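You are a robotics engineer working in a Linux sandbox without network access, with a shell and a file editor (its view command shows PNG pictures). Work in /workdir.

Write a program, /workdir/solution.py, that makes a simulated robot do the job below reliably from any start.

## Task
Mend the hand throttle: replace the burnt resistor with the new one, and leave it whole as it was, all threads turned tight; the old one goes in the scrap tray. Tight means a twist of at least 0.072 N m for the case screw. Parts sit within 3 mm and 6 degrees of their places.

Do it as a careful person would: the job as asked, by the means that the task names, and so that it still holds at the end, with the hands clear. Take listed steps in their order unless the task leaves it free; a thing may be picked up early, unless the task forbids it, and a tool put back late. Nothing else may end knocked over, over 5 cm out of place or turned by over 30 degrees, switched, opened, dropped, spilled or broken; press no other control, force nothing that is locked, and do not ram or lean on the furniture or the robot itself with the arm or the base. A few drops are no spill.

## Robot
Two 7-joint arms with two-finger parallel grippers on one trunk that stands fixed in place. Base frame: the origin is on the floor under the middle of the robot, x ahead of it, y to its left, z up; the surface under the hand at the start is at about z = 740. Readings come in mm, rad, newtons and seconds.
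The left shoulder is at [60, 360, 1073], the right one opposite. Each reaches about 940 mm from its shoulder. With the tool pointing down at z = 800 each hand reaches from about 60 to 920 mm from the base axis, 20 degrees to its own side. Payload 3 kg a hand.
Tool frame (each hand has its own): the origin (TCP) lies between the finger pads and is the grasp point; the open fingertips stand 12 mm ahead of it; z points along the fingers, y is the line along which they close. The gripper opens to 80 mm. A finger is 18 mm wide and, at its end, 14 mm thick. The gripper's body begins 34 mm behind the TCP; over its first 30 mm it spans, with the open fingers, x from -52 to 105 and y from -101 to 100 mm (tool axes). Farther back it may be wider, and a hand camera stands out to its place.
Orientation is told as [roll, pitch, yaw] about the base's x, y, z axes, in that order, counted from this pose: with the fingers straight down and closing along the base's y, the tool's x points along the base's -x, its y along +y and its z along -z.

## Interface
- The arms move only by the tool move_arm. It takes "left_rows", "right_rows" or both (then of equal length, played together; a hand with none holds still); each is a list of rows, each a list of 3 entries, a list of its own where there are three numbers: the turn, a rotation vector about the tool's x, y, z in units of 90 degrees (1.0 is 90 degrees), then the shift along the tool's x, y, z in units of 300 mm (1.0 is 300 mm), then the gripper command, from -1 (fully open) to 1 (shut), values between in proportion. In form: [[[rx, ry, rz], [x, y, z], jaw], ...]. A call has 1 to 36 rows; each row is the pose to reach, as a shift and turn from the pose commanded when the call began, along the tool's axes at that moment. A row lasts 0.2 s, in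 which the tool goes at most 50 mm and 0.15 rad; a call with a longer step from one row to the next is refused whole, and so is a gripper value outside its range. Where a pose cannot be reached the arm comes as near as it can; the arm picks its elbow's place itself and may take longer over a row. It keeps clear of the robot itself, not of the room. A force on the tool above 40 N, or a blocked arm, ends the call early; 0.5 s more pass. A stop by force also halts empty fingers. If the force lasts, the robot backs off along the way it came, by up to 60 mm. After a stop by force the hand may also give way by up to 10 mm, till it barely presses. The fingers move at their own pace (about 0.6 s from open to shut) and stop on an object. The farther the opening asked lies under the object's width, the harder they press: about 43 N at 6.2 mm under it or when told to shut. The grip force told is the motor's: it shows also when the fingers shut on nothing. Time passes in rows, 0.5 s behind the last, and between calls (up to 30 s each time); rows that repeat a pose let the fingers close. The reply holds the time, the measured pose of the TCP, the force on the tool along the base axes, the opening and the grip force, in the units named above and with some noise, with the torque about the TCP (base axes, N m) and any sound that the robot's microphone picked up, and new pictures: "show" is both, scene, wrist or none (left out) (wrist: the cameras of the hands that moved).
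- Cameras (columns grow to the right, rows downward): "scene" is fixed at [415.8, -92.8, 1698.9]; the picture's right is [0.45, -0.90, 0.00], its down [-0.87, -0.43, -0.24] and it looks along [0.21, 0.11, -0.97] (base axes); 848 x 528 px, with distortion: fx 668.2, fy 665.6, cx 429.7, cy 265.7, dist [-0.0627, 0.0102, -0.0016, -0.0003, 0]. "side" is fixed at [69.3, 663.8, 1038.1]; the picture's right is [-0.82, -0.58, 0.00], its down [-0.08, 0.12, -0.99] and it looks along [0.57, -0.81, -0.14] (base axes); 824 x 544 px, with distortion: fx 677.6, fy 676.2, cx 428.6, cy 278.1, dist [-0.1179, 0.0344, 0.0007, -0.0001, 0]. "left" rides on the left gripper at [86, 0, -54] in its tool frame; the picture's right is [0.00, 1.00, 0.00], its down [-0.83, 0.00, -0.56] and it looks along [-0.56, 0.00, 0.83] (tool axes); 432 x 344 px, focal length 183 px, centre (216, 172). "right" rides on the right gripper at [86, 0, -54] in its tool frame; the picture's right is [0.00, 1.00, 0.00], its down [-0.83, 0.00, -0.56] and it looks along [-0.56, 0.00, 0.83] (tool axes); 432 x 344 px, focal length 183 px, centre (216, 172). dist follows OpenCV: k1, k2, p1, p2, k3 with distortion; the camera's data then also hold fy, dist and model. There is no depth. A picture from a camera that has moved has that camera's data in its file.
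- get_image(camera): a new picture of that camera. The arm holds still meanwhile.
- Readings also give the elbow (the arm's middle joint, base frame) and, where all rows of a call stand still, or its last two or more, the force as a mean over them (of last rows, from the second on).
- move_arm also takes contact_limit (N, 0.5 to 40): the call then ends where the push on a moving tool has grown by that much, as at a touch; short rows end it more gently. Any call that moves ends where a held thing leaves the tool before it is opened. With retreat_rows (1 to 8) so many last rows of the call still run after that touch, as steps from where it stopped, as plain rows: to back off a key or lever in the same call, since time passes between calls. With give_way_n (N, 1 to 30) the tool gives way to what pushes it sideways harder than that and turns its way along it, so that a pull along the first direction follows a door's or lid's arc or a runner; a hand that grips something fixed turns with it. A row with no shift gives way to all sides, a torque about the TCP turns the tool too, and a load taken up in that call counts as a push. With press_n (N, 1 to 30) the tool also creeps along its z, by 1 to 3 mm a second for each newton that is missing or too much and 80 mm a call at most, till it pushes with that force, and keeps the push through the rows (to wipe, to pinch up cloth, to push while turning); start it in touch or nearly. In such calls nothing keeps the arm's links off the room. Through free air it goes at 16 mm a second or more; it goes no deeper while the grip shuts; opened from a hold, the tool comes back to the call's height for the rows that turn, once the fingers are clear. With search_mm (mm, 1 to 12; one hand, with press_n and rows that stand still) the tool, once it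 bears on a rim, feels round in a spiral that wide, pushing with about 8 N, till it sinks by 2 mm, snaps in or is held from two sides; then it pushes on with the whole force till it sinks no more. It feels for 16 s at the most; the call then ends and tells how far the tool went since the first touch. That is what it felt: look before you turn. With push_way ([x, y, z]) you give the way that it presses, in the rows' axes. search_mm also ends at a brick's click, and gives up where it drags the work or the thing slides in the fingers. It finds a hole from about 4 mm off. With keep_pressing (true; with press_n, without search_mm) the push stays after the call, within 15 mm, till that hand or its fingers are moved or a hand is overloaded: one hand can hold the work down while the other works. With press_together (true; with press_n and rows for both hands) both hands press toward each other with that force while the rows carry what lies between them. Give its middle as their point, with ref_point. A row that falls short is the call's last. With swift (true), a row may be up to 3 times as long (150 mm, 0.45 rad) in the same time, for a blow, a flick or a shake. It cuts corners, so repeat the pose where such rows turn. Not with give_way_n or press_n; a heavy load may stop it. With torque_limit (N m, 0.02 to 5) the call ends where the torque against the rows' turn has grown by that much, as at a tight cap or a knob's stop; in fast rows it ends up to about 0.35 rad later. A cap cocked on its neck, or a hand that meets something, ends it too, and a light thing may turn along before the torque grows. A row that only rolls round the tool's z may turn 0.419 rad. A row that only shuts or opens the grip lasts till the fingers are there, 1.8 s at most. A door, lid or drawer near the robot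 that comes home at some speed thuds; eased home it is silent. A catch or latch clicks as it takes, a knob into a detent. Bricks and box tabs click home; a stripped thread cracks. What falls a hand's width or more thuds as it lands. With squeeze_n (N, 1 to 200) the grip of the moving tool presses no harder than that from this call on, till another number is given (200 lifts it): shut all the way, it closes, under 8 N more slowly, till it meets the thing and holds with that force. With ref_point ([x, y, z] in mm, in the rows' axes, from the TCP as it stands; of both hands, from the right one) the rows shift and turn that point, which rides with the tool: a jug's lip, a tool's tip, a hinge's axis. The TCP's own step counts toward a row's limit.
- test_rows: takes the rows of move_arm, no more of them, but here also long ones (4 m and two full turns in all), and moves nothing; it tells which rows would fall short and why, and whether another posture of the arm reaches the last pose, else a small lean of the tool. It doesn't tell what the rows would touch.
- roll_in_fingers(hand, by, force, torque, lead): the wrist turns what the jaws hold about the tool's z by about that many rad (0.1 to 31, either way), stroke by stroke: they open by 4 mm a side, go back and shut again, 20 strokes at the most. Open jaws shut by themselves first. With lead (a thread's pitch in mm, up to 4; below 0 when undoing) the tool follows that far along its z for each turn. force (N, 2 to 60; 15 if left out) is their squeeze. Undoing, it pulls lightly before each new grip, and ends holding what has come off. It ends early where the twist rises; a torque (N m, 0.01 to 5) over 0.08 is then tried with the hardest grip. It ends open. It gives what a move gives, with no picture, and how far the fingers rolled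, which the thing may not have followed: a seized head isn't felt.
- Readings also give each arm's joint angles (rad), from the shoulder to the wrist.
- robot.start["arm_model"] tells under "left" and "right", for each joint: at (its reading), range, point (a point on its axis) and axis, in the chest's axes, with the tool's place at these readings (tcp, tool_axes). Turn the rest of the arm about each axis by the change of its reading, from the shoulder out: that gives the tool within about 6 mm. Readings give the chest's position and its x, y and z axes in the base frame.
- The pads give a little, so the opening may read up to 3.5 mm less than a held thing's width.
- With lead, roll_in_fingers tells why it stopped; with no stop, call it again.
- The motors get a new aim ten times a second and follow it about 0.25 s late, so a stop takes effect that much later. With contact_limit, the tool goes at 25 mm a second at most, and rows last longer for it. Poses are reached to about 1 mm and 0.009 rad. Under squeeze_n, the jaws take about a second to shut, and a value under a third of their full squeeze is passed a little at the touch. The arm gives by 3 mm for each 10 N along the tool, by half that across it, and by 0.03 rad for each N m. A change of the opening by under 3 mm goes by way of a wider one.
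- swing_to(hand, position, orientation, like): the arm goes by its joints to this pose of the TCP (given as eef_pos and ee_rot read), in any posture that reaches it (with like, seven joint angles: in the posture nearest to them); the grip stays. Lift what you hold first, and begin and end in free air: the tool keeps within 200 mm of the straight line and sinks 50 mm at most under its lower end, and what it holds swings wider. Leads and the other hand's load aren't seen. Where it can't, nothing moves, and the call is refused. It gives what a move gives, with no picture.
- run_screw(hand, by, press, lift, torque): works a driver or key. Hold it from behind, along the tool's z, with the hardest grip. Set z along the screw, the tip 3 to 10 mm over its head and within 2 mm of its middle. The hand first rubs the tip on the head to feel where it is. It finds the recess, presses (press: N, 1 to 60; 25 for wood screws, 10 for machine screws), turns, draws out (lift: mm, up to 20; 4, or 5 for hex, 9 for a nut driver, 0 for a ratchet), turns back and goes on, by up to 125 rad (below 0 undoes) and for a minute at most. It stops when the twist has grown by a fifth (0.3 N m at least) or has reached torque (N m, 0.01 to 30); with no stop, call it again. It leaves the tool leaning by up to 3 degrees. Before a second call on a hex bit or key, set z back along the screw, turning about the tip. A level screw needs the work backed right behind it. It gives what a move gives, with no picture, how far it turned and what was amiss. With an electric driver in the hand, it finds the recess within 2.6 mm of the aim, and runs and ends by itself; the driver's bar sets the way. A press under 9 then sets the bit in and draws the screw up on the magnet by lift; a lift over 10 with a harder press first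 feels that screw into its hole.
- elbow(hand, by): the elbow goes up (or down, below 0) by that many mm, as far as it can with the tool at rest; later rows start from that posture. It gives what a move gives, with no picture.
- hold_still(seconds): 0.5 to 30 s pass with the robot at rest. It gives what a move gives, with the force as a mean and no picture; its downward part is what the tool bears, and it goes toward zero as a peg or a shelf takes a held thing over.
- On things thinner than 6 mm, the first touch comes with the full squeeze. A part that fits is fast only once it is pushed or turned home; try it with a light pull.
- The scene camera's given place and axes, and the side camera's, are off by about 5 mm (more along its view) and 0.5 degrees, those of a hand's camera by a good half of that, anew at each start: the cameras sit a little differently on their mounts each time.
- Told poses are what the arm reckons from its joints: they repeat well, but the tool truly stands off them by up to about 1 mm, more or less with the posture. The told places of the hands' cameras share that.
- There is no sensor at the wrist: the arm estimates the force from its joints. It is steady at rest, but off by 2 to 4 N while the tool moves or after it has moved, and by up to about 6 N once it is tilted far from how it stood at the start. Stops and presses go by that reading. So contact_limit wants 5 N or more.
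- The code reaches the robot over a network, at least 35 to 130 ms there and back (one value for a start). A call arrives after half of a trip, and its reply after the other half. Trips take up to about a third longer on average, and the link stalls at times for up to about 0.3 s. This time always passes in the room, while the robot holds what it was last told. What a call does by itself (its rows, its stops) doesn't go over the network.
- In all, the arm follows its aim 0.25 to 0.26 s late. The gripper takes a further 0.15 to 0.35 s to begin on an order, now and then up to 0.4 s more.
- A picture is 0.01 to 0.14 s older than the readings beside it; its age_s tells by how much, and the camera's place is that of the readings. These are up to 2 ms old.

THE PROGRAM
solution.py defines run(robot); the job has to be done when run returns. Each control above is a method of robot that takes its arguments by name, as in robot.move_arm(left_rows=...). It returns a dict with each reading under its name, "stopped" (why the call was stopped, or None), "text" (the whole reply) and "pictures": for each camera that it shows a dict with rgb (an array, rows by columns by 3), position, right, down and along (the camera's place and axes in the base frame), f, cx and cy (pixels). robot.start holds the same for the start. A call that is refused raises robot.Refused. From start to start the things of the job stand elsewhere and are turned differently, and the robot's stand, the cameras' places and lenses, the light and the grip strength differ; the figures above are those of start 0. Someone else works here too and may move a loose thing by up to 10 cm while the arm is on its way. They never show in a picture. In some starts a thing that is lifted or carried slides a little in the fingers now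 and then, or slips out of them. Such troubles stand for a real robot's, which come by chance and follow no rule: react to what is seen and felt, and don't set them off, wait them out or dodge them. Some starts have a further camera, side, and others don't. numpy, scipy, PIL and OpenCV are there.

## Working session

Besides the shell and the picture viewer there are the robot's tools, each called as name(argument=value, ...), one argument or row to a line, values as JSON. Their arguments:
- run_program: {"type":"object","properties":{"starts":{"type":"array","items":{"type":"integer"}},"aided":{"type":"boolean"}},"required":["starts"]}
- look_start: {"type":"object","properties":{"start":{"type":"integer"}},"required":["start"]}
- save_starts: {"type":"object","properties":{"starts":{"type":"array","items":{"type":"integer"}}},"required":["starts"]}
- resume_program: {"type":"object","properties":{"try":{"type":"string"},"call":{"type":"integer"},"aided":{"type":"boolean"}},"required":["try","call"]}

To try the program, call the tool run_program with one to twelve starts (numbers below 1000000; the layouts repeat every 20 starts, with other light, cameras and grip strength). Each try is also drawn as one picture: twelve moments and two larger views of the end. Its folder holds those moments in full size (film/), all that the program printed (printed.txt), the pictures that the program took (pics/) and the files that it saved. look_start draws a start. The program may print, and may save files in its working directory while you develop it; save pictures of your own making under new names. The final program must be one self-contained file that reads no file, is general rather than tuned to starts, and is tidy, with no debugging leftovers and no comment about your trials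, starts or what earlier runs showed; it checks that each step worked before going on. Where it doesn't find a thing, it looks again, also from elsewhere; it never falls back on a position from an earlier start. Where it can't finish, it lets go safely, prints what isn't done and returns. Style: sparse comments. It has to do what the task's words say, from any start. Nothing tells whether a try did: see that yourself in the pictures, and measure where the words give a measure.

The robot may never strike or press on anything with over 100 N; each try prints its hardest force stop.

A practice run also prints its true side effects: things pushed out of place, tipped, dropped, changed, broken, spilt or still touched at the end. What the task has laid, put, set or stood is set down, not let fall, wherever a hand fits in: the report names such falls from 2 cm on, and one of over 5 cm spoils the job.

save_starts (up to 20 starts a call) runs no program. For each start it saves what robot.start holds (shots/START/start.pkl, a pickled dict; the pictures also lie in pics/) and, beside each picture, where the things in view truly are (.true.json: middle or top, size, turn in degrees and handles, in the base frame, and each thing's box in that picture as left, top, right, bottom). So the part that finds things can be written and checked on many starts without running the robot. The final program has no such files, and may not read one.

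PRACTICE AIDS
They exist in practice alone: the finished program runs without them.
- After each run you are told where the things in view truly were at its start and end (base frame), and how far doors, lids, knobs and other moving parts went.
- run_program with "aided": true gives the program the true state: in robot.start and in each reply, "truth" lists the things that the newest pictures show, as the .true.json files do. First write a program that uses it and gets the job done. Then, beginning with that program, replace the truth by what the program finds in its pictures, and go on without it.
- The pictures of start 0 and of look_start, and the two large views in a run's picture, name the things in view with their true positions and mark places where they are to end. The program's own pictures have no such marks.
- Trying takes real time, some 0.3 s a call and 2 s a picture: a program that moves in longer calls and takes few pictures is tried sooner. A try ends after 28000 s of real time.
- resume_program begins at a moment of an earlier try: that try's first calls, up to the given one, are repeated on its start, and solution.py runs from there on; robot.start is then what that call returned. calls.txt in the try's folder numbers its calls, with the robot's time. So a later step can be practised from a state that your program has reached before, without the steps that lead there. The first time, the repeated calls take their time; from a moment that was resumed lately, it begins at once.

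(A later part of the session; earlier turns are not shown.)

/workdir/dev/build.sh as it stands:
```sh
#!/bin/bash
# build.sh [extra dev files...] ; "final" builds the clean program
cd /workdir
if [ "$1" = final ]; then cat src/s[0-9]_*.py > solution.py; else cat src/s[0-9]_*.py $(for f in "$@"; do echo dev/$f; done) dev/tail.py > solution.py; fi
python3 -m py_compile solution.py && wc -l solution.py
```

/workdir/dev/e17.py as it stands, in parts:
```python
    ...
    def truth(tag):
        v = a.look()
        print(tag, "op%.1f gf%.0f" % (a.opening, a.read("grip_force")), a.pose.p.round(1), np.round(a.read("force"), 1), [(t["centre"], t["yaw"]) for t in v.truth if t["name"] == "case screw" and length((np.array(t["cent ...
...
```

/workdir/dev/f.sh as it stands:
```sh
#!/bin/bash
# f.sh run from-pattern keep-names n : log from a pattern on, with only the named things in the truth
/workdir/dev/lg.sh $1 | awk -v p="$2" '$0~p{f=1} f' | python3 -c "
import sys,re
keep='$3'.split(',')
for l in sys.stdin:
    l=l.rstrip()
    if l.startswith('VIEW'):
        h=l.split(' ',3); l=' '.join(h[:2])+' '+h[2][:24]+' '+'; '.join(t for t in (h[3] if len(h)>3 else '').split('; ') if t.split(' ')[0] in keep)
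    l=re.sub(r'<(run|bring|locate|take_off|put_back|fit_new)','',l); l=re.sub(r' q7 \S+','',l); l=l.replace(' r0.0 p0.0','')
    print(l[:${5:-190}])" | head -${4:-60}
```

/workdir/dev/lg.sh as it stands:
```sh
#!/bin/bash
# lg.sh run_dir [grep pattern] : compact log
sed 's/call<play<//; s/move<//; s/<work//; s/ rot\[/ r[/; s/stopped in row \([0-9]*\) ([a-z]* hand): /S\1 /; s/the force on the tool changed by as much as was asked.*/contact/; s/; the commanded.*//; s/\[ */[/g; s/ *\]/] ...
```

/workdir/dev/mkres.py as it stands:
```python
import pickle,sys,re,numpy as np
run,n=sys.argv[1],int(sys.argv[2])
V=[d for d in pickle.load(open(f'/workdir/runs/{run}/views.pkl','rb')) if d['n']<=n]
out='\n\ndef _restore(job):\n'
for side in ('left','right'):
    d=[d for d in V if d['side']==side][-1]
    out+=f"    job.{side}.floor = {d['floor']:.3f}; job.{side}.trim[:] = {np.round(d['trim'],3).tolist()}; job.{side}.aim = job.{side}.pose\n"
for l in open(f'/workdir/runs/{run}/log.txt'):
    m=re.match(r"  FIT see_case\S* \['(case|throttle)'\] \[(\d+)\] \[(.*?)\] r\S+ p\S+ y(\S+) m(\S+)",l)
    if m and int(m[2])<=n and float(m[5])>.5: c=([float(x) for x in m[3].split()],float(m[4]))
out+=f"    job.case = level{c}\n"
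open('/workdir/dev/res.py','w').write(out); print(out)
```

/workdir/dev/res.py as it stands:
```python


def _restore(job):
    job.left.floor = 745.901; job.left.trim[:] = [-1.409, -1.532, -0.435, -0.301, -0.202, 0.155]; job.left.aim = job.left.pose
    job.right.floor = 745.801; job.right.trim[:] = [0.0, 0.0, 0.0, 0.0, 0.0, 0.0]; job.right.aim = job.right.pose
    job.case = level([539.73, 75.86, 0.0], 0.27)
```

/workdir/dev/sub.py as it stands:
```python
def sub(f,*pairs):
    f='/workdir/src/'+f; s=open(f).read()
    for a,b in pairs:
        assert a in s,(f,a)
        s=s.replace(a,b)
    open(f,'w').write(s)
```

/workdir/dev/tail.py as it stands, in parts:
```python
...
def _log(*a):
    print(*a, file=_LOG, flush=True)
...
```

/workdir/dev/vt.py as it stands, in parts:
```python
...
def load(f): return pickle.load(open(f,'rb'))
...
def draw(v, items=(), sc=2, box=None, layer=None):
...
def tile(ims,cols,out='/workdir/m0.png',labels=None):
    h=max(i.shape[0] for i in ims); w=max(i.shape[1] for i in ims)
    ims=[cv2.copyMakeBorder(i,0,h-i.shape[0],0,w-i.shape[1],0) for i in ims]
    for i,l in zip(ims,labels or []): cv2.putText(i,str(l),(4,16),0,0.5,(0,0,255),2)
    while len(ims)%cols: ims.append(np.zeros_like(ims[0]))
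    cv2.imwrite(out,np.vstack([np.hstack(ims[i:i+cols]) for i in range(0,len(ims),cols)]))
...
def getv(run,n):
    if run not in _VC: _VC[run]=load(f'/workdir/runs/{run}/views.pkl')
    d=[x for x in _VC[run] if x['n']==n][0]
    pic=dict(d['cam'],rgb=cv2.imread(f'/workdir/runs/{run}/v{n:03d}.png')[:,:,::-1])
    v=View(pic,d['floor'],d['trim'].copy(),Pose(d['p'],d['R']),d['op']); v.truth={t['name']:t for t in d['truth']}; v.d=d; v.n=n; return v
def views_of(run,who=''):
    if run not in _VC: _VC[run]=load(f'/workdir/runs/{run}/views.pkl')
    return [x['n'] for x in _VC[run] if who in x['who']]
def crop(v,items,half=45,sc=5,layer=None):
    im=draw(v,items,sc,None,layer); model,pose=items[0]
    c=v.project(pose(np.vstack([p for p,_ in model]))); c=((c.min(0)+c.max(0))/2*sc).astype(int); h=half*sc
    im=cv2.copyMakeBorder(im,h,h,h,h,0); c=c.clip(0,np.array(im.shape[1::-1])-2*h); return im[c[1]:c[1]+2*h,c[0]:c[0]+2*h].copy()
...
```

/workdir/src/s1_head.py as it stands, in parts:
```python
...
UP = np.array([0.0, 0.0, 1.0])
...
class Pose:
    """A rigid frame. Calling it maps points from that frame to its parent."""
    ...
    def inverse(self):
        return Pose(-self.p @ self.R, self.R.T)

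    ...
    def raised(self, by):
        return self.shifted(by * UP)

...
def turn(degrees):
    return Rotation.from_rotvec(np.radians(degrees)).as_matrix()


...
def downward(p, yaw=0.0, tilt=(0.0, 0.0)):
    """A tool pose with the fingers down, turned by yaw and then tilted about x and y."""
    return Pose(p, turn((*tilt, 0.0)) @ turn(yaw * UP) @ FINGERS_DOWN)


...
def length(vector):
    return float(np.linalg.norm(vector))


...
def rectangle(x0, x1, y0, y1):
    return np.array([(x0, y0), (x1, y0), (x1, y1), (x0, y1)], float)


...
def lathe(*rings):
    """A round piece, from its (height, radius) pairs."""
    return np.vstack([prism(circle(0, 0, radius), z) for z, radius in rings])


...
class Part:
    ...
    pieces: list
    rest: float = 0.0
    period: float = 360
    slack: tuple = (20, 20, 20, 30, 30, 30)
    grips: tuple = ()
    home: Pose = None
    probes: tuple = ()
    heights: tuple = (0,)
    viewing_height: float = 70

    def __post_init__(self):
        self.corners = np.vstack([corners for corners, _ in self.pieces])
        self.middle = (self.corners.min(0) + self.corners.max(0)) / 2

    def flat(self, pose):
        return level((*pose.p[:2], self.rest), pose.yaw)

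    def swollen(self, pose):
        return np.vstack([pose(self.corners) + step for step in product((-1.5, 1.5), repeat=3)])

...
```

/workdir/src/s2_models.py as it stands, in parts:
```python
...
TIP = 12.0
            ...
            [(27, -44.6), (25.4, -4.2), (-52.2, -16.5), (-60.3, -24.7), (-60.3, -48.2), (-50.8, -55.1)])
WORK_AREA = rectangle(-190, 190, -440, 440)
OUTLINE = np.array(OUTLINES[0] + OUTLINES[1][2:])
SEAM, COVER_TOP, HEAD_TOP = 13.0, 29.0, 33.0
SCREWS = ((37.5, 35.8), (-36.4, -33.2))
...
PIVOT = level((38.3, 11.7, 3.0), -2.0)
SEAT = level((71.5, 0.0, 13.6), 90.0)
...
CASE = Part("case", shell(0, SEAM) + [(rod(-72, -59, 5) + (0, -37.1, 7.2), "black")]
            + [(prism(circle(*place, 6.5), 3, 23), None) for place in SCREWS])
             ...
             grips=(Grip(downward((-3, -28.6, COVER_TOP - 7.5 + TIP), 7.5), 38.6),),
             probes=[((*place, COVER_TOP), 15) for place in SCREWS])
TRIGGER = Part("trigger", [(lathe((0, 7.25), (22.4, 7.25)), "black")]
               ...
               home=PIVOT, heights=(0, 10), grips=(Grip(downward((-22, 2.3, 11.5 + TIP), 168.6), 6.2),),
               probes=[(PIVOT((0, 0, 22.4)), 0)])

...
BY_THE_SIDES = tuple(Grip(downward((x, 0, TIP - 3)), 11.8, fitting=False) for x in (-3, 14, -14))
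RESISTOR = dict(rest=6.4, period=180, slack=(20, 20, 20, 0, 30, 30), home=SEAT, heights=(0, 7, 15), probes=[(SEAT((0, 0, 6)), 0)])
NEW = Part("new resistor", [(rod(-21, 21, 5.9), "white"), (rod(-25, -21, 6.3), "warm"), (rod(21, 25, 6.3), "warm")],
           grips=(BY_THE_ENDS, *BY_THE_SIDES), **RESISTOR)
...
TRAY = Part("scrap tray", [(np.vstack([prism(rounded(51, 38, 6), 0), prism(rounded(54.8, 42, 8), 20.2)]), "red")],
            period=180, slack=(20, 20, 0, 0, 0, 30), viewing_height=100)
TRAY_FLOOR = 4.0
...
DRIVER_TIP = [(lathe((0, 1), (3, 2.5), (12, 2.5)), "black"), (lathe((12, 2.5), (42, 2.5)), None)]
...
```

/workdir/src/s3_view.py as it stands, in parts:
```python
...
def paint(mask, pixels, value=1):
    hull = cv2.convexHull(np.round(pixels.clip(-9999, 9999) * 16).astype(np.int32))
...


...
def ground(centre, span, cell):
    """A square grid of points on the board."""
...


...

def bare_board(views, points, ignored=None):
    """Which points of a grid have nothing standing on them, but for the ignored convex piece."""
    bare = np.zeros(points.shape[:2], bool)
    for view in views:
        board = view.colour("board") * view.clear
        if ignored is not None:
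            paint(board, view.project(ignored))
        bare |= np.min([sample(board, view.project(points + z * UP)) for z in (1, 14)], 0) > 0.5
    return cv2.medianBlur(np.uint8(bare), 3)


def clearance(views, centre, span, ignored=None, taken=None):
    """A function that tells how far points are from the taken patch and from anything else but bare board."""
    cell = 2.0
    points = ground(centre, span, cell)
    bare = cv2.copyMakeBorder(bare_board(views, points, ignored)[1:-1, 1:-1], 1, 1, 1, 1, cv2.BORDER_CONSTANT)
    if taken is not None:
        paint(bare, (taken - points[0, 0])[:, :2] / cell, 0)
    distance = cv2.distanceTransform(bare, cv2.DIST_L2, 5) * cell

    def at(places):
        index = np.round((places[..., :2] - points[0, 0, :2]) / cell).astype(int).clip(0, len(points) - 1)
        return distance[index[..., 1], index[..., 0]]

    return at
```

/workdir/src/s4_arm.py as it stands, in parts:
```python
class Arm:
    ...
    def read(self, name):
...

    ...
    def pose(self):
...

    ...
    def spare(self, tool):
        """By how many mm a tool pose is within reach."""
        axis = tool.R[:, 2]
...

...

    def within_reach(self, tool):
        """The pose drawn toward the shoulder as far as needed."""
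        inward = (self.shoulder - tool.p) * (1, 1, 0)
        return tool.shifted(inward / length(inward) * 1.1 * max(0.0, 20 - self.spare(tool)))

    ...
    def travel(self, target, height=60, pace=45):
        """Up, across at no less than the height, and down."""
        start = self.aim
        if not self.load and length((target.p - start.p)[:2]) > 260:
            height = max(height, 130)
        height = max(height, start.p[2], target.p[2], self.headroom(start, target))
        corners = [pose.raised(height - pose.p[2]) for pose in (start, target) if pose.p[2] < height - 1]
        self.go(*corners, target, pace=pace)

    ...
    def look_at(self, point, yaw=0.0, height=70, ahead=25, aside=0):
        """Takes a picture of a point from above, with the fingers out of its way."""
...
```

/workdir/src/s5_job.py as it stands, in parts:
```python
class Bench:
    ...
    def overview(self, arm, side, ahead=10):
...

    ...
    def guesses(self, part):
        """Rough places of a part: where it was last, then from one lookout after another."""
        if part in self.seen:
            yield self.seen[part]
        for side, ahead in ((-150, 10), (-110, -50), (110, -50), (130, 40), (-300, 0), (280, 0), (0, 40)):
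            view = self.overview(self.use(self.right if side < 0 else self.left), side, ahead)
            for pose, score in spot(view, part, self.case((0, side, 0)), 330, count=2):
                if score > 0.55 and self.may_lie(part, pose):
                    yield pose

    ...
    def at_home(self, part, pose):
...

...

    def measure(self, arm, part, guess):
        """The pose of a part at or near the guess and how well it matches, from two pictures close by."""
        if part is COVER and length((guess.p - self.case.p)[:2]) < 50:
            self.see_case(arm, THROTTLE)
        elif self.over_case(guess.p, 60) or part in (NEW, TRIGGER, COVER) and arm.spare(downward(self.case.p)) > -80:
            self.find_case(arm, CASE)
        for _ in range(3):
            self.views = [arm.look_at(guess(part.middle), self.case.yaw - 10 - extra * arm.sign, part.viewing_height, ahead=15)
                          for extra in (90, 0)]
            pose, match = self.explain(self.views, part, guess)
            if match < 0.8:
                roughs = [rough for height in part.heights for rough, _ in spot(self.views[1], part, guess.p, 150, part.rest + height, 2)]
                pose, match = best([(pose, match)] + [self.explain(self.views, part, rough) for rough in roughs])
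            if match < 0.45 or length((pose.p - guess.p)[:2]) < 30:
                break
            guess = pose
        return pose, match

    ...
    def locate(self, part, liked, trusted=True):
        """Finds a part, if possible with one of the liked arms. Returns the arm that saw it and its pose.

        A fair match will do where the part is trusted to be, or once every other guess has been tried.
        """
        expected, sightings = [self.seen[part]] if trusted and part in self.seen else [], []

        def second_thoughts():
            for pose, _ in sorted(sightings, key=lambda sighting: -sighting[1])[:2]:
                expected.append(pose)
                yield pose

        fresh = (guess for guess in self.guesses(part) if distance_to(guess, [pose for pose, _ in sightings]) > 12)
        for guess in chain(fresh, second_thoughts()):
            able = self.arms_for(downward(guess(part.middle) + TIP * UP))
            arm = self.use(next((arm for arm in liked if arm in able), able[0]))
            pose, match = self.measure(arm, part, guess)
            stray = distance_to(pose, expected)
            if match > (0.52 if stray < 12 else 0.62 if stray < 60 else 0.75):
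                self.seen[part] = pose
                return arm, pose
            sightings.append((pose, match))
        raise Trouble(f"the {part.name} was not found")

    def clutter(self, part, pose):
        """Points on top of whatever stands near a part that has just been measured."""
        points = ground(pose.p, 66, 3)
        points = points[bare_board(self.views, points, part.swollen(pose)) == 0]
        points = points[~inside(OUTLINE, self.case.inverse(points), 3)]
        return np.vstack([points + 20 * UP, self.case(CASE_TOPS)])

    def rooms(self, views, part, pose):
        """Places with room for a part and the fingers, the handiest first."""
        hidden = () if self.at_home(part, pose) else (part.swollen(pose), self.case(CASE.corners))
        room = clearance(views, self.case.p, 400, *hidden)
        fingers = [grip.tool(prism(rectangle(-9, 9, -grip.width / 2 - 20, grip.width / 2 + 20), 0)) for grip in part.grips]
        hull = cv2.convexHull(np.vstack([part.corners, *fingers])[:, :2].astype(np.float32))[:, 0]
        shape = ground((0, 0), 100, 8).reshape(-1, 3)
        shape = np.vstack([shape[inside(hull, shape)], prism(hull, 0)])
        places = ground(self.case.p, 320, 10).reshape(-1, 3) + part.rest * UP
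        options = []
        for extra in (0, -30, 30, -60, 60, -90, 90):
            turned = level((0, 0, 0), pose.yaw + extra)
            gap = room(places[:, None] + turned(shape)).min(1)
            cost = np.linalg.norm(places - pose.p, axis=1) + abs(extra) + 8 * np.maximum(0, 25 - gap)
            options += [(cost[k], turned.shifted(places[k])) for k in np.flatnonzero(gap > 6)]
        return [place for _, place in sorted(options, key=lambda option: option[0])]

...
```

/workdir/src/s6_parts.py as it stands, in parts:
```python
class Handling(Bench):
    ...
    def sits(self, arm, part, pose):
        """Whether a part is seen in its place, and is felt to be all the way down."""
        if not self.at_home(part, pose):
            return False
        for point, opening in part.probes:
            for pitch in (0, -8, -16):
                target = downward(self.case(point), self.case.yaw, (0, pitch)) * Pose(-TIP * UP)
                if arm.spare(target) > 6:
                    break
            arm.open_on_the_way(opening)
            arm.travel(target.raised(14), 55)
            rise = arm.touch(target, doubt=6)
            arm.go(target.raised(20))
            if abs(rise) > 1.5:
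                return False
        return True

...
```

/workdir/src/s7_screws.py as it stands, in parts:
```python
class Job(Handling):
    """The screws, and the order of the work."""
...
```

```bash
cd /workdir; cat > dev/t29.py <<'E'
import json,glob,numpy as np
for s in range(20):
    T={}
    for f in glob.glob(f'/workdir/shots/{s}/**/*.true.json',recursive=True):
        d=json.load(open(f)); d=d if isinstance(d,list) else d.get('things',d)
        for t in d:
            if 'centre' in t: T[t['name']]=t
    c=np.array(T['case screw']['centre'] if 0 else T['throttle cover']['centre'])-(15,-5,0)
    L=T.get('throttle leaflet'); N=T.get('new resistor'); R=T.get('scrap tray')
    print(s,c[:2],'leaf',L and ((np.array(L['centre'])-c)[:2],L['yaw'],L.get('size'),L.get('tilt')),'new',N and ((np.array(N['centre'])-c)[:2],N['yaw']),'tray',R and (np.array(R['centre'])-c)[:2])
E
python3 dev/t29.py; dev/f.sh 026_start26 '^#39[2-9]' case 14 330; grep -h "= measure scrap" runs/02[16]_*/log.txt | grep -o "m[01]\.[0-9]*" | tr '\n' ' '
```

```text
0 [540.  75.] leaf None new (array([112., -96.]), -127.0) tray [  56. -242.]
1 [590.  26.] leaf (array([316.,  13.]), -78.0, [420.0, 193.0, 265.0], 0) new (array([ -44., -103.]), -39.0) tray [  18. -239.]
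2 [540.  76.] leaf (array([304., -65.]), -85.0, [420.0, 193.0, 265.0], 0) new (array([  37., -132.]), -80.0) tray [ -10. -286.]
3 [690.  26.] leaf None new (array([ -74., -129.]), -60.0) tray [  64. -237.]
4 [640.  75.] leaf None new (array([-23., 116.]), -88.0) tray [ -10. -285.]
5 [640.  26.] leaf None new (array([ -28., -187.]), 33.0) tray [ -10. -286.]
6 [740. -25.] leaf None new (array([ 111., -179.]), -21.0) tray [ -10. -285.]
7 [640.  75.] leaf None new (array([ -71., -125.]), -99.0) tray [ -10. -285.]
8 [690.  75.] leaf None new (array([ 104., -226.]), 173.0) tray [ -10. -285.]
9 [640.  26.] leaf (array([318., -24.]), -94.0, [420.0, 193.0, 265.0], 0) new (array([  54., -212.]), 93.0) tray [ -10. -286.]
10 [440.  76.] leaf (array([ 354., -102.]), -103.0, [420.0, 193.0, 265.0], 0) new (array([-38.,  90.]), 73.0) tray [ -13. -194.]
11 [640.  76.] leaf (array([311., -86.]), -80.0, [420.0, 193.0, 265.0], 0) new (array([-51.,  84.]), -109.0) tray [   3. -163.]
12 [590.  75.] leaf (array([285.,  54.]), -90.0, [420.0, 193.0, 265.0], 0) new (array([ 38., 123.]), 151.0) tray [ -10. -285.]
13 [590.  26.] leaf None new (array([ 116., -133.]), 137.0) tray [  79. -246.]
14 [690.  26.] leaf None new (array([ -63., -160.]), -18.0) tray [ -10. -286.]
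15 [640.  76.] leaf (array([ 333., -123.]), -77.0, [420.0, 193.0, 265.0], 0) new (array([139.,  26.]), 34.0) tray [ -10. -286.]
16 [690.  76.] leaf None new (array([ -37., -109.]), -162.0) tray [ -10. -286.]
17 [740.  75.] leaf None new (array([-87., -89.]), -163.0) tray [ -10. -285.]
18 [740.  25.] leaf None new (array([-126.,  -62.]), -14.0) tray [ -10. -285.]
19 [690. -24.] leaf None new (array([-26., -99.]), 102.0) tray [  18. -224.]
#392 714.7 l go<spin p[778.6 10.8 54.6] r[-0.1 0.1 133.4] F[-2.6 -1.8 0.5] op15.5 gf0 q3 0.54
 = spin t=715 #392
#393 715.9 l grip<head_rise<turn_screw p[778.7 10.8 55.1] r[-0.1 0.2 133.4] F[-2.4 -2.2 0.9] op0.0 gf28 q3 0.54
#394 716.6 l go<touch p[778.1 10.4 53.9] r[-0.2 0.2 133.4] F[-1.6 -2. 0.9] op0.0 gf29 q3 0.54
#395 718.5 l feel<touch p[778.3 10.3 45.2] r[-0.1 0.1 133.4] F[-0.7 -1.5 2.3] op0.0 gf28 q3 0.54 ["S6 contact
 = feel 4.30 t=718 #395
 = touch -2.70 t=718 #395
#396 719.3 l go<head_rise p[777.9 10.4 54.5] r[-0.2 0.1 133.4] F[-0.8 -1.2 -0.1] op0.0 gf28 q3 0.54
 = head_rise -0.20 t=719 #396
 = turn_screw t=719 #396
#397 721.2 l go<travel p[777.6 9.6 231.2] r[0. 0.1 133.4] F[-1.4 -2.5 0.7] op0.0 gf28 q3 0.53 ['left hand out of reach, approached as far as the arm can: row 5 (row 5: the arm is stretched; short by 19.0 mm and 0.0 rad)']
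#398 722.0 l go<travel p[777.4 8.8 231.2] r[0. 0.1 133.9] F[-1. -3. 1.1] op0.0 gf28 q3 0.53 ['left hand out of reach, approached as far as the arm can: row 1 (row 1: the arm is stretched; short by 18.0 mm and 0.122 rad)']
#399 726.9 l go<travel p[753.9 -8.9 230.4] r[0. 0. -64.] F[-0.8 -0.8 1.8] op80.1 gf0 q3 0.14
#400 729.8 l go<travel p[746.5 -14.7 84.7] r[0.1 -0.1 -10.1] F[-1.8 -2.6 1.2] op80.1 gf0 q3 0.01
m0.80 m0.86 m0.85 m0.77 m0.89 m0.89 m0.76 m0.88 m0.81 m0.92 m0.86 m0.95 m0.84 m0.88 m0.81 m0.87 m0.85 m0.84 m0.78 m0.72 m0.79 m0.87 m0.81 m0.79 
```

```bash
cd /workdir; cat > dev/t30.py <<'E'
exec(open('/workdir/dev/vt.py').read())
r='026_start18'
print(getv(r,477).truth['stubby screwdriver'])
prof=[(lathe((80, 16.5), (90, 16.5), (95, 12), (97, 6)), "yellow"),(lathe((49, 10), (64, 15), (80, 16.5)), "black"),(lathe((42,7),(49,9)),"yellow")]+DRIVER_TIP
ims=[]
for n,P in ((468,Pose((755.13,320.08,0),turn((-1.2,1.1,0)))),(470,Pose((755.13,320.08,0),turn((-1.2,1.1,0)))),(477,Pose((761.2,315.5,60),turn((-4.7,-4.2,0)))),(501,Pose((758,319,43),turn((-1.5,-4.2,0))))):
    v=getv(r,n); ims.append(crop(v,[(prof,P)],75,3))
tile(ims,4)
E
python3 dev/t30.py; ls runs/026_start18 runs/026_start18/film | grep -v "^v[0-9]"
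```

```text
{'name': 'stubby screwdriver', 'centre': [759.0, 322.0, 854.0], 'size': [95.0, 36.0, 33.0], 'yaw': 39.0, 'tilt': 88, 'foot_top_z': [805.0, 902.0], 'handles': [[758.0, 321.0, 880.0]]}
runs/026_start18:
calls.txt
film
film.png
log.txt
pics
printed.txt
solution.py
views.pkl

runs/026_start18/film:
00_0s.png
01_41s.png
02_79s.png
03_120s.png
04_171s.png
05_251s.png
06_312s.png
07_435s.png
08_603s.png
09_744s.png
10_877s.png
11_1013s.png
```

View /workdir/m0.png

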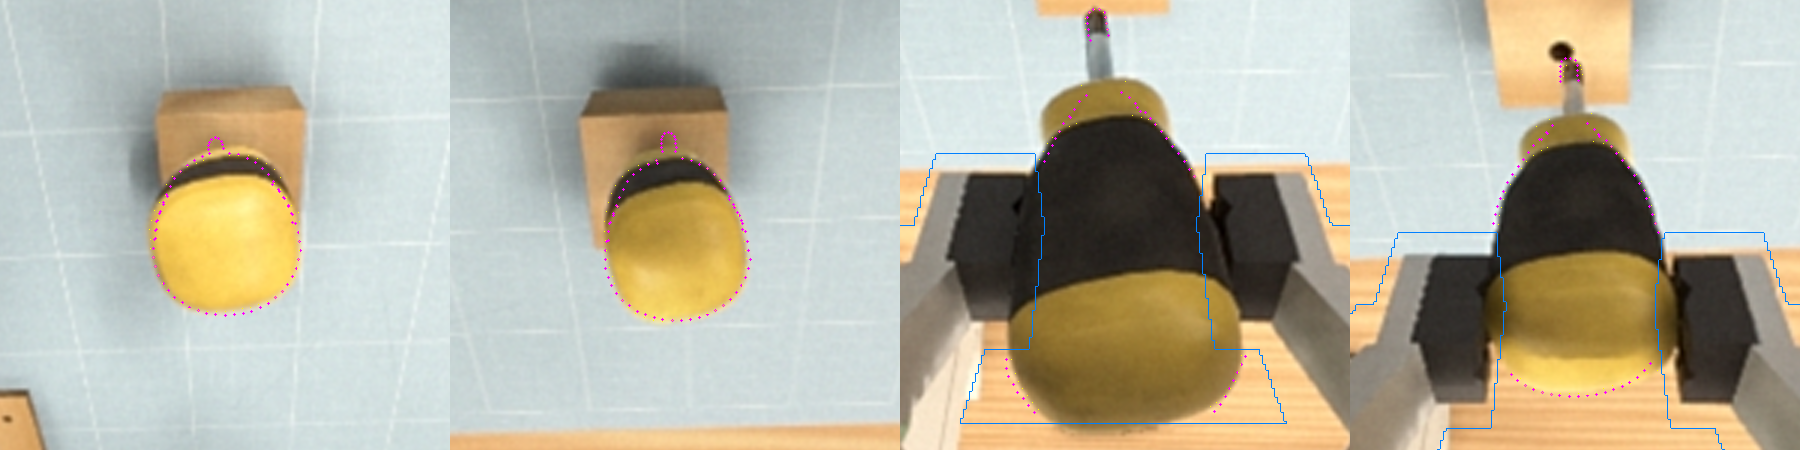

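```bash
cd /workdir; cat > /tmp/ed.py <<'E'
exec(open('/workdir/dev/sub.py').read())
sub('s1_head.py',('''    viewing_height: float = 70
''','''    viewing_height: float = 70
    sure_match: float = 0.75
'''))
sub('s2_models.py',('probes=[((*place, COVER_TOP), 15) for place in SCREWS]','probes=[((*place, COVER_TOP), 15, 9) for place in SCREWS]'),
('probes=[(PIVOT((0, 0, 22.4)), 0)]','probes=[(PIVOT((0, 0, 22.1)), 0, 7)]'),
('probes=[(SEAT((0, 0, 6)), 0)]','probes=[(SEAT((0, 0, 6.8)), 0, 2)]'),
('viewing_height=100)','viewing_height=100, sure_match=0.62)'),
('WORK_AREA = rectangle(-190, 190, -440, 440)','WORK_AREA = rectangle(-175, 160, -420, 420)'))
sub('s3_view.py',('''def bare_board(views, points, ignored=None):
    """Which points of a grid have nothing standing on them, but for the ignored convex piece."""
''','''def bare_board(views, points, taken, ignored=None):
    """Which points of a grid are outside the taken patches and show nothing but board or the ignored piece."""
'''),
('''    return cv2.medianBlur(np.uint8(bare), 3)
''','''    bare = cv2.medianBlur(np.uint8(bare), 3)
    for patch in taken:
        paint(bare, (patch - points[0, 0])[:, :2] / length(points[0, 1] - points[0, 0]), 0)
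    return bare
'''),
('''def clearance(views, centre, span, ignored=None, taken=None):
    """A function that tells how far points are from the taken patch and from anything else but bare board."""
    cell = 2.0
    points = ground(centre, span, cell)
    bare = cv2.copyMakeBorder(bare_board(views, points, ignored)[1:-1, 1:-1], 1, 1, 1, 1, cv2.BORDER_CONSTANT)
    if taken is not None:
        paint(bare, (taken - points[0, 0])[:, :2] / cell, 0)
''','''def clearance(views, centre, taken, ignored):
    """A function that tells how far points are from anything but bare board."""
    cell = 2.0
    points = ground(centre, 400, cell)
    bare = cv2.copyMakeBorder(bare_board(views, points, taken, ignored)[1:-1, 1:-1], 1, 1, 1, 1, cv2.BORDER_CONSTANT)
'''))
sub('s4_arm.py',('''    def within_reach(self, tool):
''','''    def within_reach(self, tool, spare=20):
'''),('max(0.0, 20 - self.spare(tool))','max(0.0, spare - self.spare(tool))'),
('corners = [pose.raised(height - pose.p[2]) for pose in','corners = [self.within_reach(pose.raised(height - pose.p[2]), 2) for pose in'))
sub('s5_job.py',('''((-150, 10), (-110, -50), (110, -50), (130, 40), (-300, 0), (280, 0), (0, 40))''','''((-150, -15), (110, -15), (-110, -55), (130, 40), (-300, 10), (280, 0), (0, -55))'''),
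('if score > 0.55 and self.may_lie','if score > 0.5 and self.may_lie'),
('else 0.62 if stray < 60 else 0.75)','else 0.62 if stray < 60 else part.sure_match)'),
('''            self.views = [arm.look_at(guess(part.middle), self.case.yaw - 10 - extra * arm.sign, part.viewing_height, ahead=15)
                          for extra in (90, 0)]
''','''            point = self.short_of_leaflet(guess(part.middle))
            self.views = [arm.look_at(point, self.case.yaw - 10 - extra * arm.sign, part.viewing_height, 15) for extra in (90, 0)]
'''),
('''    def measure(self, arm, part, guess):
''','''    def short_of_leaflet(self, point):
        return self.case(np.minimum(self.case.inverse(point), (95, np.inf, np.inf)))

    def measure(self, arm, part, guess):
'''),
('''    def clutter(self, part, pose):
''','''    def footprints(self, but):
        """The pieces of the other parts where they were last seen."""
        return [pose(corners) for part, pose in self.seen.items() if part is not but for corners, _ in part.pieces]

    def clutter(self, part, pose):
'''),
('bare_board(self.views, points, part.swollen(pose))','bare_board(self.views, points, self.footprints(part) * (part is NEW or not self.in_tray(pose)), part.swollen(pose))' if 0 else 'bare_board(self.views, points, self.footprints(part), part.swollen(pose))'),
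('''        hidden = () if self.at_home(part, pose) else (part.swollen(pose), self.case(CASE.corners))
        room = clearance(views, self.case.p, 400, *hidden)
''','''        taken = self.footprints(part) + [self.case(corners) for corners, _ in CASE.pieces]
        room = clearance(views, self.case.p, taken, None if self.at_home(part, pose) else part.swollen(pose))
'''))
sub('s6_parts.py',('for point, opening in part.probes:','for point, opening, flat in part.probes:'),
('''                target = downward(self.case(point), self.case.yaw, (0, pitch)) * Pose(-TIP * UP)
''','''                target = downward(self.case(point) - flat * np.radians(pitch) * UP, self.case.yaw, (0, pitch)) * Pose(-TIP * UP)
'''))
E
python3 /tmp/ed.py; dev/build.sh; python3 dev/t17.py | head -14;  dev/f.sh 023_start24 '^#510' case,screwdriver 30 260; sed -n 512,522p runs/023_start24/calls.txt | cut -c1-150
```

```text
1457 solution.py
cover [541.53  76.24   0.14] y0.2 lean0.3 0.81 False True
  grip [ -2.36 -27.9   33.72] [-0.  0.  8.] 38.6
  0.20s
trigger [579.5  87.3   3. ] y-2.5 lean0.0 0.93 False True
  grip [16.42 14.97 26.5 ] [  0.  -0. 166.] 6.2
  0.30s
trigger [491.97 116.14   0.  ] y-0.3 lean0.0 0.95 True False
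  grip [-71.22  42.94  23.5 ] [  0.  -0. 168.] 6.2
  0.24s
burnt resistor [612.7  75.6  13.6] y90.4 lean0.0 0.81 False True
  grip [69.5  -3.01 22.37] [  0. -13.  90.] 11.8
  0.28s
burnt resistor [ 597.77 -164.86   10.9 ] y90.9 lean0.4 0.78 False False
  grip [  56.35 -226.53   20.01] [ 0.  0. 91.] 11.8
#510 996.3 l feel<tighten_with_driver p[671. 119.2 113.3] r[-0.1 0. -2.4] F[2.1 0.7 -1.3] op31.3 gf31 q3 0.10
 = feel 0.18 t=996 #510
#511 1017.3 l call<tool<tighten_with_driver<tighten_screws p[676.4 112.8 104.1] r[4.3 3.4 -64.] F[1. 1.9 -2.2] op31.2 gf31 q3 0.23 ['turned: 0.0', 'stopped: the twist has grown']
#512 1018.2 l go<tighten_with_driver p[676. 113. 119.1] r[4.3 3.4 -64.1] F[1.3 1.8 -2.] op31.2 gf32 q3 0.24
 = tighten_with_driver t=1018 #512
#513 1020.6 l go<travel p[579. 156.7 124.4] r[0.1 0.1 -2.5] F[3.9 2.2 -0.9] op31.6 gf0 q3 0.13
VIEW 514 hover<tighten_with_drive screwdriver [545, 160, 780] y16 t77; case [648, 72, 757] y-92
 FIT best<find_tip [] [514] [585.35 150.23 50.18] r-4.8 p-5.1 y-2.25 m0.00 delta [0. 0. 0.] y0.00
 FIT best<find_tip [] [514] [585.07 144.25 50.68] r-4.8 p-5.1 y-2.25 m0.00 delta [0. 0. 0.] y0.00
 FIT best<find_tip [] [514] [585.63 156.2 49.68] r-4.8 p-5.1 y-2.25 m0.00 delta [0. 0. 0.] y0.00
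 FIT best<find_tip [] [514] [579.38 150.46 49.65] r-4.8 p-5.1 y-2.25 m0.00 delta [0. 0. 0.] y0.00
 FIT best<find_tip [] [514] [579.1 144.49 50.15] r-4.8 p-5.1 y-2.25 m0.00 delta [0. 0. 0.] y0.00
 FIT best<find_tip [] [514] [579.66 156.43 49.15] r-4.8 p-5.1 y-2.25 m0.00 delta [0. 0. 0.] y0.00
 FIT best<find_tip [] [514] [591.33 149.99 50.71] r-4.8 p-5.1 y-2.25 m0.00 delta [0. 0. 0.] y0.00
 FIT best<find_tip [] [514] [591.05 144.02 51.21] r-4.8 p-5.1 y-2.25 m0.00 delta [0. 0. 0.] y0.00
 FIT best<find_tip [] [514] [591.6 155.96 50.22] r-4.8 p-5.1 y-2.25 m0.00 delta [0. 0. 0.] y0.00
 = find_tip t=1021 #514
#515 1021.8 l go<travel p[584.1 119. 123.8] r[0.1 0.1 -2.6] F[1. 1.7 -0.3] op0.0 gf24 q3 0.14 ['S3 the held thing left the tool
 TROUBLE tighten_with_driver the screwdriver slipped out of the fingers
 TROUBLE tighten_screws the screwdriver slipped out of the fingers
#516 1023.1 l grip<let_go<release p[584.6 121.8 124.9] r[0.2 0. -2.3] F[1.1 -0.3 -1.9] op39.0 gf0 q3 0.13
#517 1024.3 l go<let_go p[584.7 122. 149.4] r[0.1 0. -2.3] F[2.9 -0.1 -2.4] op39.0 gf0 q3 0.14
 = recover t=1024 #517
#518 1027.0 l go<travel p[421. 390.4 251.3] r[0.2 0.2 -0.3] F[2.8 1.7 -0.6] op39.0 gf0 q3 -0.11
#519 1027.7 l call<tool<park<clear_hands p[421. 390.3 251.3] r[0.3 0.3 -0.3] F[2.9 2.3 -1.2] op39.0 gf0 q3 -0.11
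 = clear_hands t=1028 #519
512 1018.2 s move_arm
513 1020.6 s move_arm
514 1020.6 s get_image
515 1021.8 s move_arm
516 1023.1 s move_arm
517 1024.3 s move_arm
518 1027.0 s move_arm
519 1027.7 s swing_to
```

```bash
cd /workdir; dev/f.sh 026_start39 'fit_new t' trigger,cover,case 260 210 | grep -v "FIT explain\|SPOT\|go<\|^ = feel\|FIT see_case\|see_case\|call<tool" | head -90
```

```text
 = fit_new t=566 #301
VIEW 307 look_at<measure<b trigger [639, 20, 757] y-92; cover [717, 111, 754] y-91; case [701, -28, 757] y-91
VIEW 309 look_at<measure<b trigger [639, 20, 757] y-92; cover [717, 111, 754] y-91; case [701, -28, 757] y-91
 = measure trigger [640.49 14.97 -1.42] r-1.1 p0.9 y-4.15 m0.83 t=583 #309
 = sits trigger False t=583 #309
 = choose_grip trigger [619.11 19.29 22.37] [-1. 1. 164.] w6 t=583 #309
VIEW 311 look_at<free_place trigger [639, 20, 757] y-92; cover [717, 111, 754] y-91; case [701, -28, 757] y-91
VIEW 313 look_at<overview<free_pl trigger [639, 20, 757] y-92; cover [717, 111, 754] y-91; case [701, -28, 757] y-91
 = free_place trigger [620.76 25.62 0.] y-4.15 t=589 #313
#317 600.3 l feel<pinch p[618.6 19. 22.8] r[1.1 -0.6 164.5] F[-1.8 3.5 1.2] op14.0 gf0 q3 0.60
#318 601.6 l grip<pinch<pick p[618.6 19.1 22.8] r[1.1 -0.6 164.5] F[-1.4 1.8 0.7] op6.6 gf33 q3 0.60
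 = pinch t=602 #318
 = pick trigger t=603 #319
VIEW 321 carry<set_down<put trigger [619, 31, 789] y-92 t1; cover [717, 111, 754] y-91; case [701, -28, 757] y-91
 FIT has_slid<set_down [] [321] [599.07 30.52 55.02] r-179.9 p0.4 y-15.03 m0.94 delta [0.15 -0.48 -0.52] r0.0 p-0.4 y-0.48
 = has_slid False t=604 #321
#322 607.2 l feel<lower p[599. 29.5 32.4] r[-0.1 0. 164.5] F[-0.2 2.5 0.6] op6.6 gf33 q3 0.60
VIEW 323 lower<set_down<put trigger [620, 30, 767] y-92 t1; cover [717, 111, 754] y-91; case [701, -28, 757] y-91
 FIT has_slid<lower [] [323] [599.07 30.13 32.72] r-179.9 p0.2 y-15.34 m0.92 delta [-0.1 -0.62 -0.62] r0.0 p-0.2 y-0.16
 = has_slid False t=607 #323
#324 609.0 l feel<lower p[598.5 29.9 22.9] r[-0.2 0. 164.5] F[-2.4 3.5 1.9] op6.6 gf33 q3 0.59
 = lower True t=609 #324
 = set_down t=611 #326
VIEW 333 look_at<measure<b trigger [619, 31, 757] y-92; cover [717, 111, 754] y-91; case [701, -28, 757] y-91
VIEW 335 look_at<measure<b trigger [619, 31, 757] y-92; cover [717, 111, 754] y-91; case [701, -28, 757] y-91
 = measure trigger [621.43 26.6 0.] y-3.65 m1.03 t=631 #335
 = sits trigger False t=631 #335
 = choose_grip trigger [599.62 30.3 23.5] [0. -0. 165.] w6 t=631 #335
#339 640.8 l feel<pinch p[599.7 31.3 24.] r[-0.1 -0.3 165.2] F[-1.6 3.7 -0.9] op14.0 gf0 q3 0.70
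#340 642.0 l grip<pinch<pick p[599.7 31.3 24.1] r[-0.1 -0.3 164.7] F[-0.5 3.4 -1.1] op6.3 gf33 q3 0.70
 = pinch t=642 #340
 = pick trigger t=644 #341
VIEW 343 carry<set_down<put trigger [728, -9, 788] y-91; cover [717, 111, 754] y-91; case [701, -28, 757] y-91
 FIT has_slid<set_down [] [343] [707.85 -9.94 55.16] r-179.9 p-0.3 y-14.87 m0.90 delta [0.36 -0.37 -0.66] r-0.0 p0.6 y-0.06
 = has_slid False t=645 #343
#344 646.5 l feel<lower p[708.4 -9.3 48.9] r[-0.1 -0.2 165.1] F[-1.2 3.2 -0.2] op6.3 gf33 q3 0.69
VIEW 345 lower<set_down<put trigger [729, -8, 782] y-91; cover [717, 111, 754] y-91; case [701, -28, 757] y-91
 FIT has_slid<lower [] [345] [708.63 -8.7 49.31] r-179.9 p-0.1 y-14.86 m0.89 delta [0.06 -0.63 -0.71] r-0.0 p0.4 y-0.07
 = has_slid False t=646 #345
#346 648.3 l feel<lower p[707.7 -10. 39.7] r[-0.1 -0.2 165.1] F[-0.6 1.7 -0.9] op6.3 gf33 q3 0.68
VIEW 347 lower<set_down<put trigger [728, -9, 773] y-91; cover [717, 111, 754] y-91; case [701, -28, 757] y-91
 FIT has_slid<lower [] [347] [707.72 -9.18 40.14] r-179.9 p-0.4 y-14.83 m0.72 delta [-0.19 -0.79 -0.74] r-0.0 p0.6 y-0.11
 FIT best<has_slid [] [347] [708.23 -9.47 40.22] r-179.8 p-1.2 y-14.68 m0.78 delta [0.37 -0.65 -0.82] r0.1 p1.4 y-0.25
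 FIT best<has_slid [] [347] [708.18 -9.43 41.75] r-179.7 p0.6 y-14.71 m0.80 delta [-0.18 -0.67 -2.37] r0.2 p11.6 y-0.22
 FIT best<has_slid [] [347] [707.05 -9.06 39.82] r-179.8 p-1.4 y-14.84 m0.74 delta [-0.77 -0.74 -0.59] r0.2 p-10.4 y-0.09
 = has_slid False t=648 #347
#348 650.4 l feel<lower p[707.6 -10. 27.1] r[-0.1 -0.2 165.1] F[1.2 3.1 0.1] op6.3 gf33 q3 0.67
 = lower True t=650 #348
 = set_down t=653 #350
VIEW 357 look_at<measure<b trigger [727, -9, 761] y-91 t3; cover [717, 111, 754] y-91; case [701, -28, 757] y-91
VIEW 359 look_at<measure<b trigger [727, -9, 761] y-91 t3; cover [717, 111, 754] y-91; case [701, -28, 757] y-91
 = measure trigger [729.23 -13.1 3.] y-5.09 m0.75 t=673 #359
#362 679.4 l feel<touch p[730.2 -11.9 37.3] r[0.1 0.1 -1.2] F[-1.3 3.8 0.9] op0.0 gf26 q3 0.17 ["S7 contact
 = touch -0.38 t=679 #362
 = sits trigger True t=680 #363
 = bring trigger t=680 #363
 = put_back trigger t=680 #363
VIEW 367 look_at<measure<b trigger [727, -9, 760] y-91 t2; cover [717, 111, 754] y-91; case [701, -28, 757] y-91
VIEW 369 look_at<measure<b trigger [727, -9, 760] y-91 t2; cover [717, 111, 754] y-91; case [701, -28, 757] y-91
 = measure cover [700.92 115.98 -13.] y-1.73 m1.05 t=688 #369
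 = sits cover False t=688 #369
 = choose_grip cover [697.06 87.48 20.5] [0. -0. 6.] w39 t=688 #369
#372 692.7 l feel<pinch p[696.6 87.3 20.8] r[-0.1 -0.1 5.9] F[-0.7 2.2 0.5] op45.8 gf0 q3 0.13
#373 694.3 l grip<pinch<pick p[696.7 87.4 20.8] r[-0.2 -0.1 5.9] F[0. 1.8 0.8] op38.8 gf33 q3 0.13
 = pinch t=694 #373
 = pick cover t=696 #374
VIEW 376 carry<set_down<put trigger [727, -9, 760] y-91 t2; cover [707, -29, 785] y-92; case [701, -28, 757] y-91
 FIT has_slid<set_down [] [376] [686.71 -52.68 51.52] r-179.8 p-0.0 y-174.59 m0.66 delta [-0.33 0.18 -0.42] y0.49
 FIT best<has_slid [] [376] [686.71 -52.69 51.54] r-179.8 p-0.0 y-174.61 m0.66 delta [-0.33 0.17 -0.44] r-0.0 p0.0 y0.51
 FIT best<has_slid [] [376] [686.75 -52.68 51.59] r-179.8 p0.0 y-174.59 m0.66 delta [-0.46 0.18 -0.4] r0.1 p12.0 y0.50
 FIT best<has_slid [] [376] [688.27 -53.06 45.28] r-179.6 p-9.1 y-175.40 m0.50 delta [-3.01 -0.33 5.31] r-0.1 p-2.9 y1.25
 = has_slid False t=698 #376
#377 699.0 l feel<lower p[687.7 -52.7 49.5] r[-0.2 0. 6.] F[-0.5 1.9 -0.9] op38.8 gf32 q3 0.14
#378 701.0 l feel<lower p[687.2 -53.6 42.8] r[0.2 -0.4 6.] F[0.2 1.9 2.5] op38.8 gf33 q3 0.13 ["S5 contact
#379 702.0 l feel<lower p[687.4 -53.7 42.3] r[0.6 -0.4 5.9] F[0. 3.8 2.6] op38.8 gf33 q3 0.13
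 = lower False t=702 #379
 TROUBLE set_down the cover did not go all the way down
VIEW 381 carry<set_down<recover<b trigger [727, -9, 760] y-91 t2; cover [717, 111, 785] y-92; case [701, -28, 757] y-91
 FIT has_slid<set_down [] [381] [697.73 86.9 51.09] r179.8 p-0.1 y-174.58 m0.93 delta [-0.86 0.21 0.] r0.0 p0.1 y0.59
 = has_slid False t=705 #381
#382 708.7 l feel<lower p[696.8 87. 20.8] r[0.2 0. 6.] F[-1.9 2.8 0.3] op38.8 gf33 q3 0.11 ["S16 contact
#383 710.3 l lower<set_down p[696.6 88.1 21.] r[0.2 0. 5.9] F[-1. 2.5 0.1] op38.8 gf33 q3 0.11
 = lower True t=710 #383
 = set_down t=713 #385
 = recover t=713 #385
VIEW 389 look_at<measure<b trigger [727, -9, 760] y-91 t2; cover [717, 113, 754] y-92; case [701, -28, 757] y-91
VIEW 391 look_at<measure<b trigger [727, -9, 760] y-91 t2; cover [717, 113, 754] y-92; case [701, -28, 757] y-91
 = measure cover [701.01 117.14 -13.] y-2.09 m1.07 t=721 #391
 = sits cover False t=721 #391
 = choose_grip cover [696.97 88.67 20.5] [0. -0. 5.] w39 t=721 #391Exception ignored on flushing sys.stdout:
BrokenPipeError: [Errno 32] Broken pipe
```

```bash
cd /workdir; python3 dev/mkres.py 023_start24 519; cat dev/e19.py | head -30; cat > dev/e20.py <<'E'


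def run(robot):
    job = Job(robot); _restore(job)
    arm = job.left
    v = job.overview(arm, 110, -15)
    t = [t for t in v.truth if "screwdriver" in t["name"]][0]; _log(t)
    p = np.array(t["centre"]) - (0, 0, 746)
    for yaw in (-100, -10, 60):
        arm.look_at(p, yaw, 90, 15)
E
dev/build.sh res.py e20.py
```

```text
def _restore(job):
    job.left.floor = 746.100; job.left.trim[:] = [2.453, 0.069, -1.378, -0.045, -0.246, -0.077]; job.left.aim = job.left.pose
    job.right.floor = 746.501; job.right.trim[:] = [-1.048, 0.309, 2.713, -0.146, 0.152, -0.122]; job.right.aim = job.right.pose
    job.case = level([638.75, 78.39, 0.0], -2.4)


def run(robot):
    job = Job(robot); _restore(job); a = job.left; place = SCREWS[0]
    def yaw():
        v = a.look()
        s = [t for t in v.truth if t["name"] == "case screw" and length((np.array(t["centre"]) - a.pose.p)[:2]) < 20][0]
        return s["yaw"]
    def ready():
        a.grip(15); a.roll(a.roll_room()[1] - 2.2); a.go(a.steer(job.over_screw(a, place, 6.0)))
    def locked():
        ready(); a.grip(0, squeeze_n=200); y0 = yaw(); a.roll(-0.8); y1 = yaw()
        return "LOCKED" if abs(wrap(y1 - y0)) < 20 else "free"
    def old():
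        steps = (0, 0, 1, 2, 3, *range(2, -7, -1))
        lifts = (0, *np.linspace(1.5, 2.5, len(steps) - 1))
        a.play([((0, 0, 0.41 * step), (0, 0, -lift), 1) for step, lift in zip(steps, lifts)], squeeze_n=200)
    job.straddle(a, place, 4.7)
    for k, op in enumerate((a.rock, a.rock, old, a.rock, old, a.rock, old, a.rock, a.rock)):
        ready(); y0 = yaw(); op(); y1 = yaw(); a.grip(15); y2 = yaw()
        print(op.__name__, "net %.0f, on opening %.0f" % (wrap(y1 - y0), wrap(y2 - y1)), locked())
    a.grip(15); a.go(a.aim.raised(20))
    for k in range(2):
        job.straddle(a, place, 4.7); ready()
        stopped = a.tool("roll_in_fingers", by=-1.5, force=30, lead=-0.01, torque=0.05); a.jaw = 1 - a.opening / 40
        v = a.look(); print(stopped, a.pose.p, a.opening, [(t["name"][-5:], t["centre"][2]) for t in v.truth if "case" in t["name"]])
        a.grip(15); print(locked()); ready(); old(); a.grip(15); print(locked()); a.grip(15); a.go(a.aim.raised(10))
1473 solution.py
```

resume_program(
  try="runs/023_start24",
  call=519,
  aided=true,
)

```text
start 24: the program ran to its end; ended at 1040 s after 8 calls; force stops 0; side effects: none; picture: runs/027_start24/film.png
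truly, at the start (base frame, mm): new resistor middle [617.0, 191.0, 752.0], turned -88.0 degrees; wiper trigger middle [675.0, 91.0, 760.0], turned -90.0 degrees; throttle cover middle [655.0, 71.0, 767.0], turned -90.0 degrees; case screw middle [677.0, 111.0, 771.0], turned -90.0 degrees; case screw middle [603.0, 42.0, 771.0], turned -90.0 degrees; scrap tray inside top [630.0, -210.0, 750.0], turned -90.0 degrees; stubby screwdriver middle [658.0, 371.0, 794.0], turned 76.0 degrees; scrap tray middle [630.0, -210.0, 757.0], turned -90.0 degrees; throttle work board middle [640.0, 75.0, 760.0], turned -90.0 degrees; throttle case middle [649.0, 71.0, 757.0], turned -90.0 degrees
truly, at the end (base frame, mm): new resistor middle [710.0, 75.0, 760.0], turned -92.0 degrees; wiper trigger middle [675.0, 92.0, 760.0], turned -95.0 degrees; throttle cover middle [654.0, 72.0, 767.0], turned -92.0 degrees; case screw middle [677.0, 112.0, 771.0], turned 125.0 degrees; case screw middle [601.0, 45.0, 771.0], turned -169.0 degrees; burnt resistor middle [633.0, -210.0, 757.0], turned -90.0 degrees; scrap tray inside top [631.0, -208.0, 750.0], turned -90.0 degrees; stubby screwdriver middle [536.0, 159.0, 760.0], turned 13.0 degrees; throttle work board middle [641.0, 77.0, 760.0], turned -90.0 degrees; throttle case middle [648.0, 72.0, 757.0], turned -92.0 degrees; scrap tray middle [631.0, -208.0, 757.0], turned -90.0 degrees; throttle leaflet middle [954.0, 82.0, 873.0], turned -93.0 degrees
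```

```bash
cd /workdir; cat runs/027_start24/log.txt | grep -v "^#" | cut -c1-250; cat > dev/t31.py <<'E'
exec(open('/workdir/dev/vt.py').read())
r='027_start24'
tile([draw(getv(r,n),(),2) for n in views_of(r)],2)
E
python3 dev/t31.py
```

```text
VIEW 2 look_at<overview<run<run new [710, 75, 760] y-92 t25; trigger [675, 92, 760] y-95 t2; cover [654, 72, 767] y-92 t0; screw [677, 112, 771] y125 t0; screw [601, 45, 771] y-169 t0; screwdriver [536, 159, 760] y13 t78; case [648, 72, 757] y-92 t0;
{'name': 'stubby screwdriver', 'centre': [536.0, 159.0, 760.0], 'size': [95.0, 36.0, 33.0], 'yaw': 13.0, 'tilt': 78, 'foot_top_z': [734.0, 787.0], 'handles': [[511.0, 153.0, 763.0]]}
VIEW 4 look_at<run<run new [710, 75, 760] y-92 t25; trigger [675, 92, 760] y-95 t2; cover [654, 72, 767] y-92 t0; screw [677, 112, 771] y125 t0; screw [601, 45, 771] y-169 t0; burnt [633, -210, 757] y-90 t13; screwdriver [536, 159, 760] y13 t78; case
VIEW 6 look_at<run<run new [710, 75, 760] y-92 t25; trigger [675, 92, 760] y-95 t2; cover [654, 72, 767] y-92 t0; screw [677, 112, 771] y125 t0; screw [601, 45, 771] y-169 t0; screwdriver [536, 159, 760] y13 t78; case [648, 72, 757] y-92 t0; tray [63
VIEW 8 look_at<run<run new [710, 75, 760] y-92 t25; trigger [675, 92, 760] y-95 t2; cover [654, 72, 767] y-92 t0; screw [677, 112, 771] y125 t0; screw [601, 45, 771] y-169 t0; screwdriver [536, 159, 760] y13 t78; case [648, 72, 757] y-92 t0; tray [63
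```

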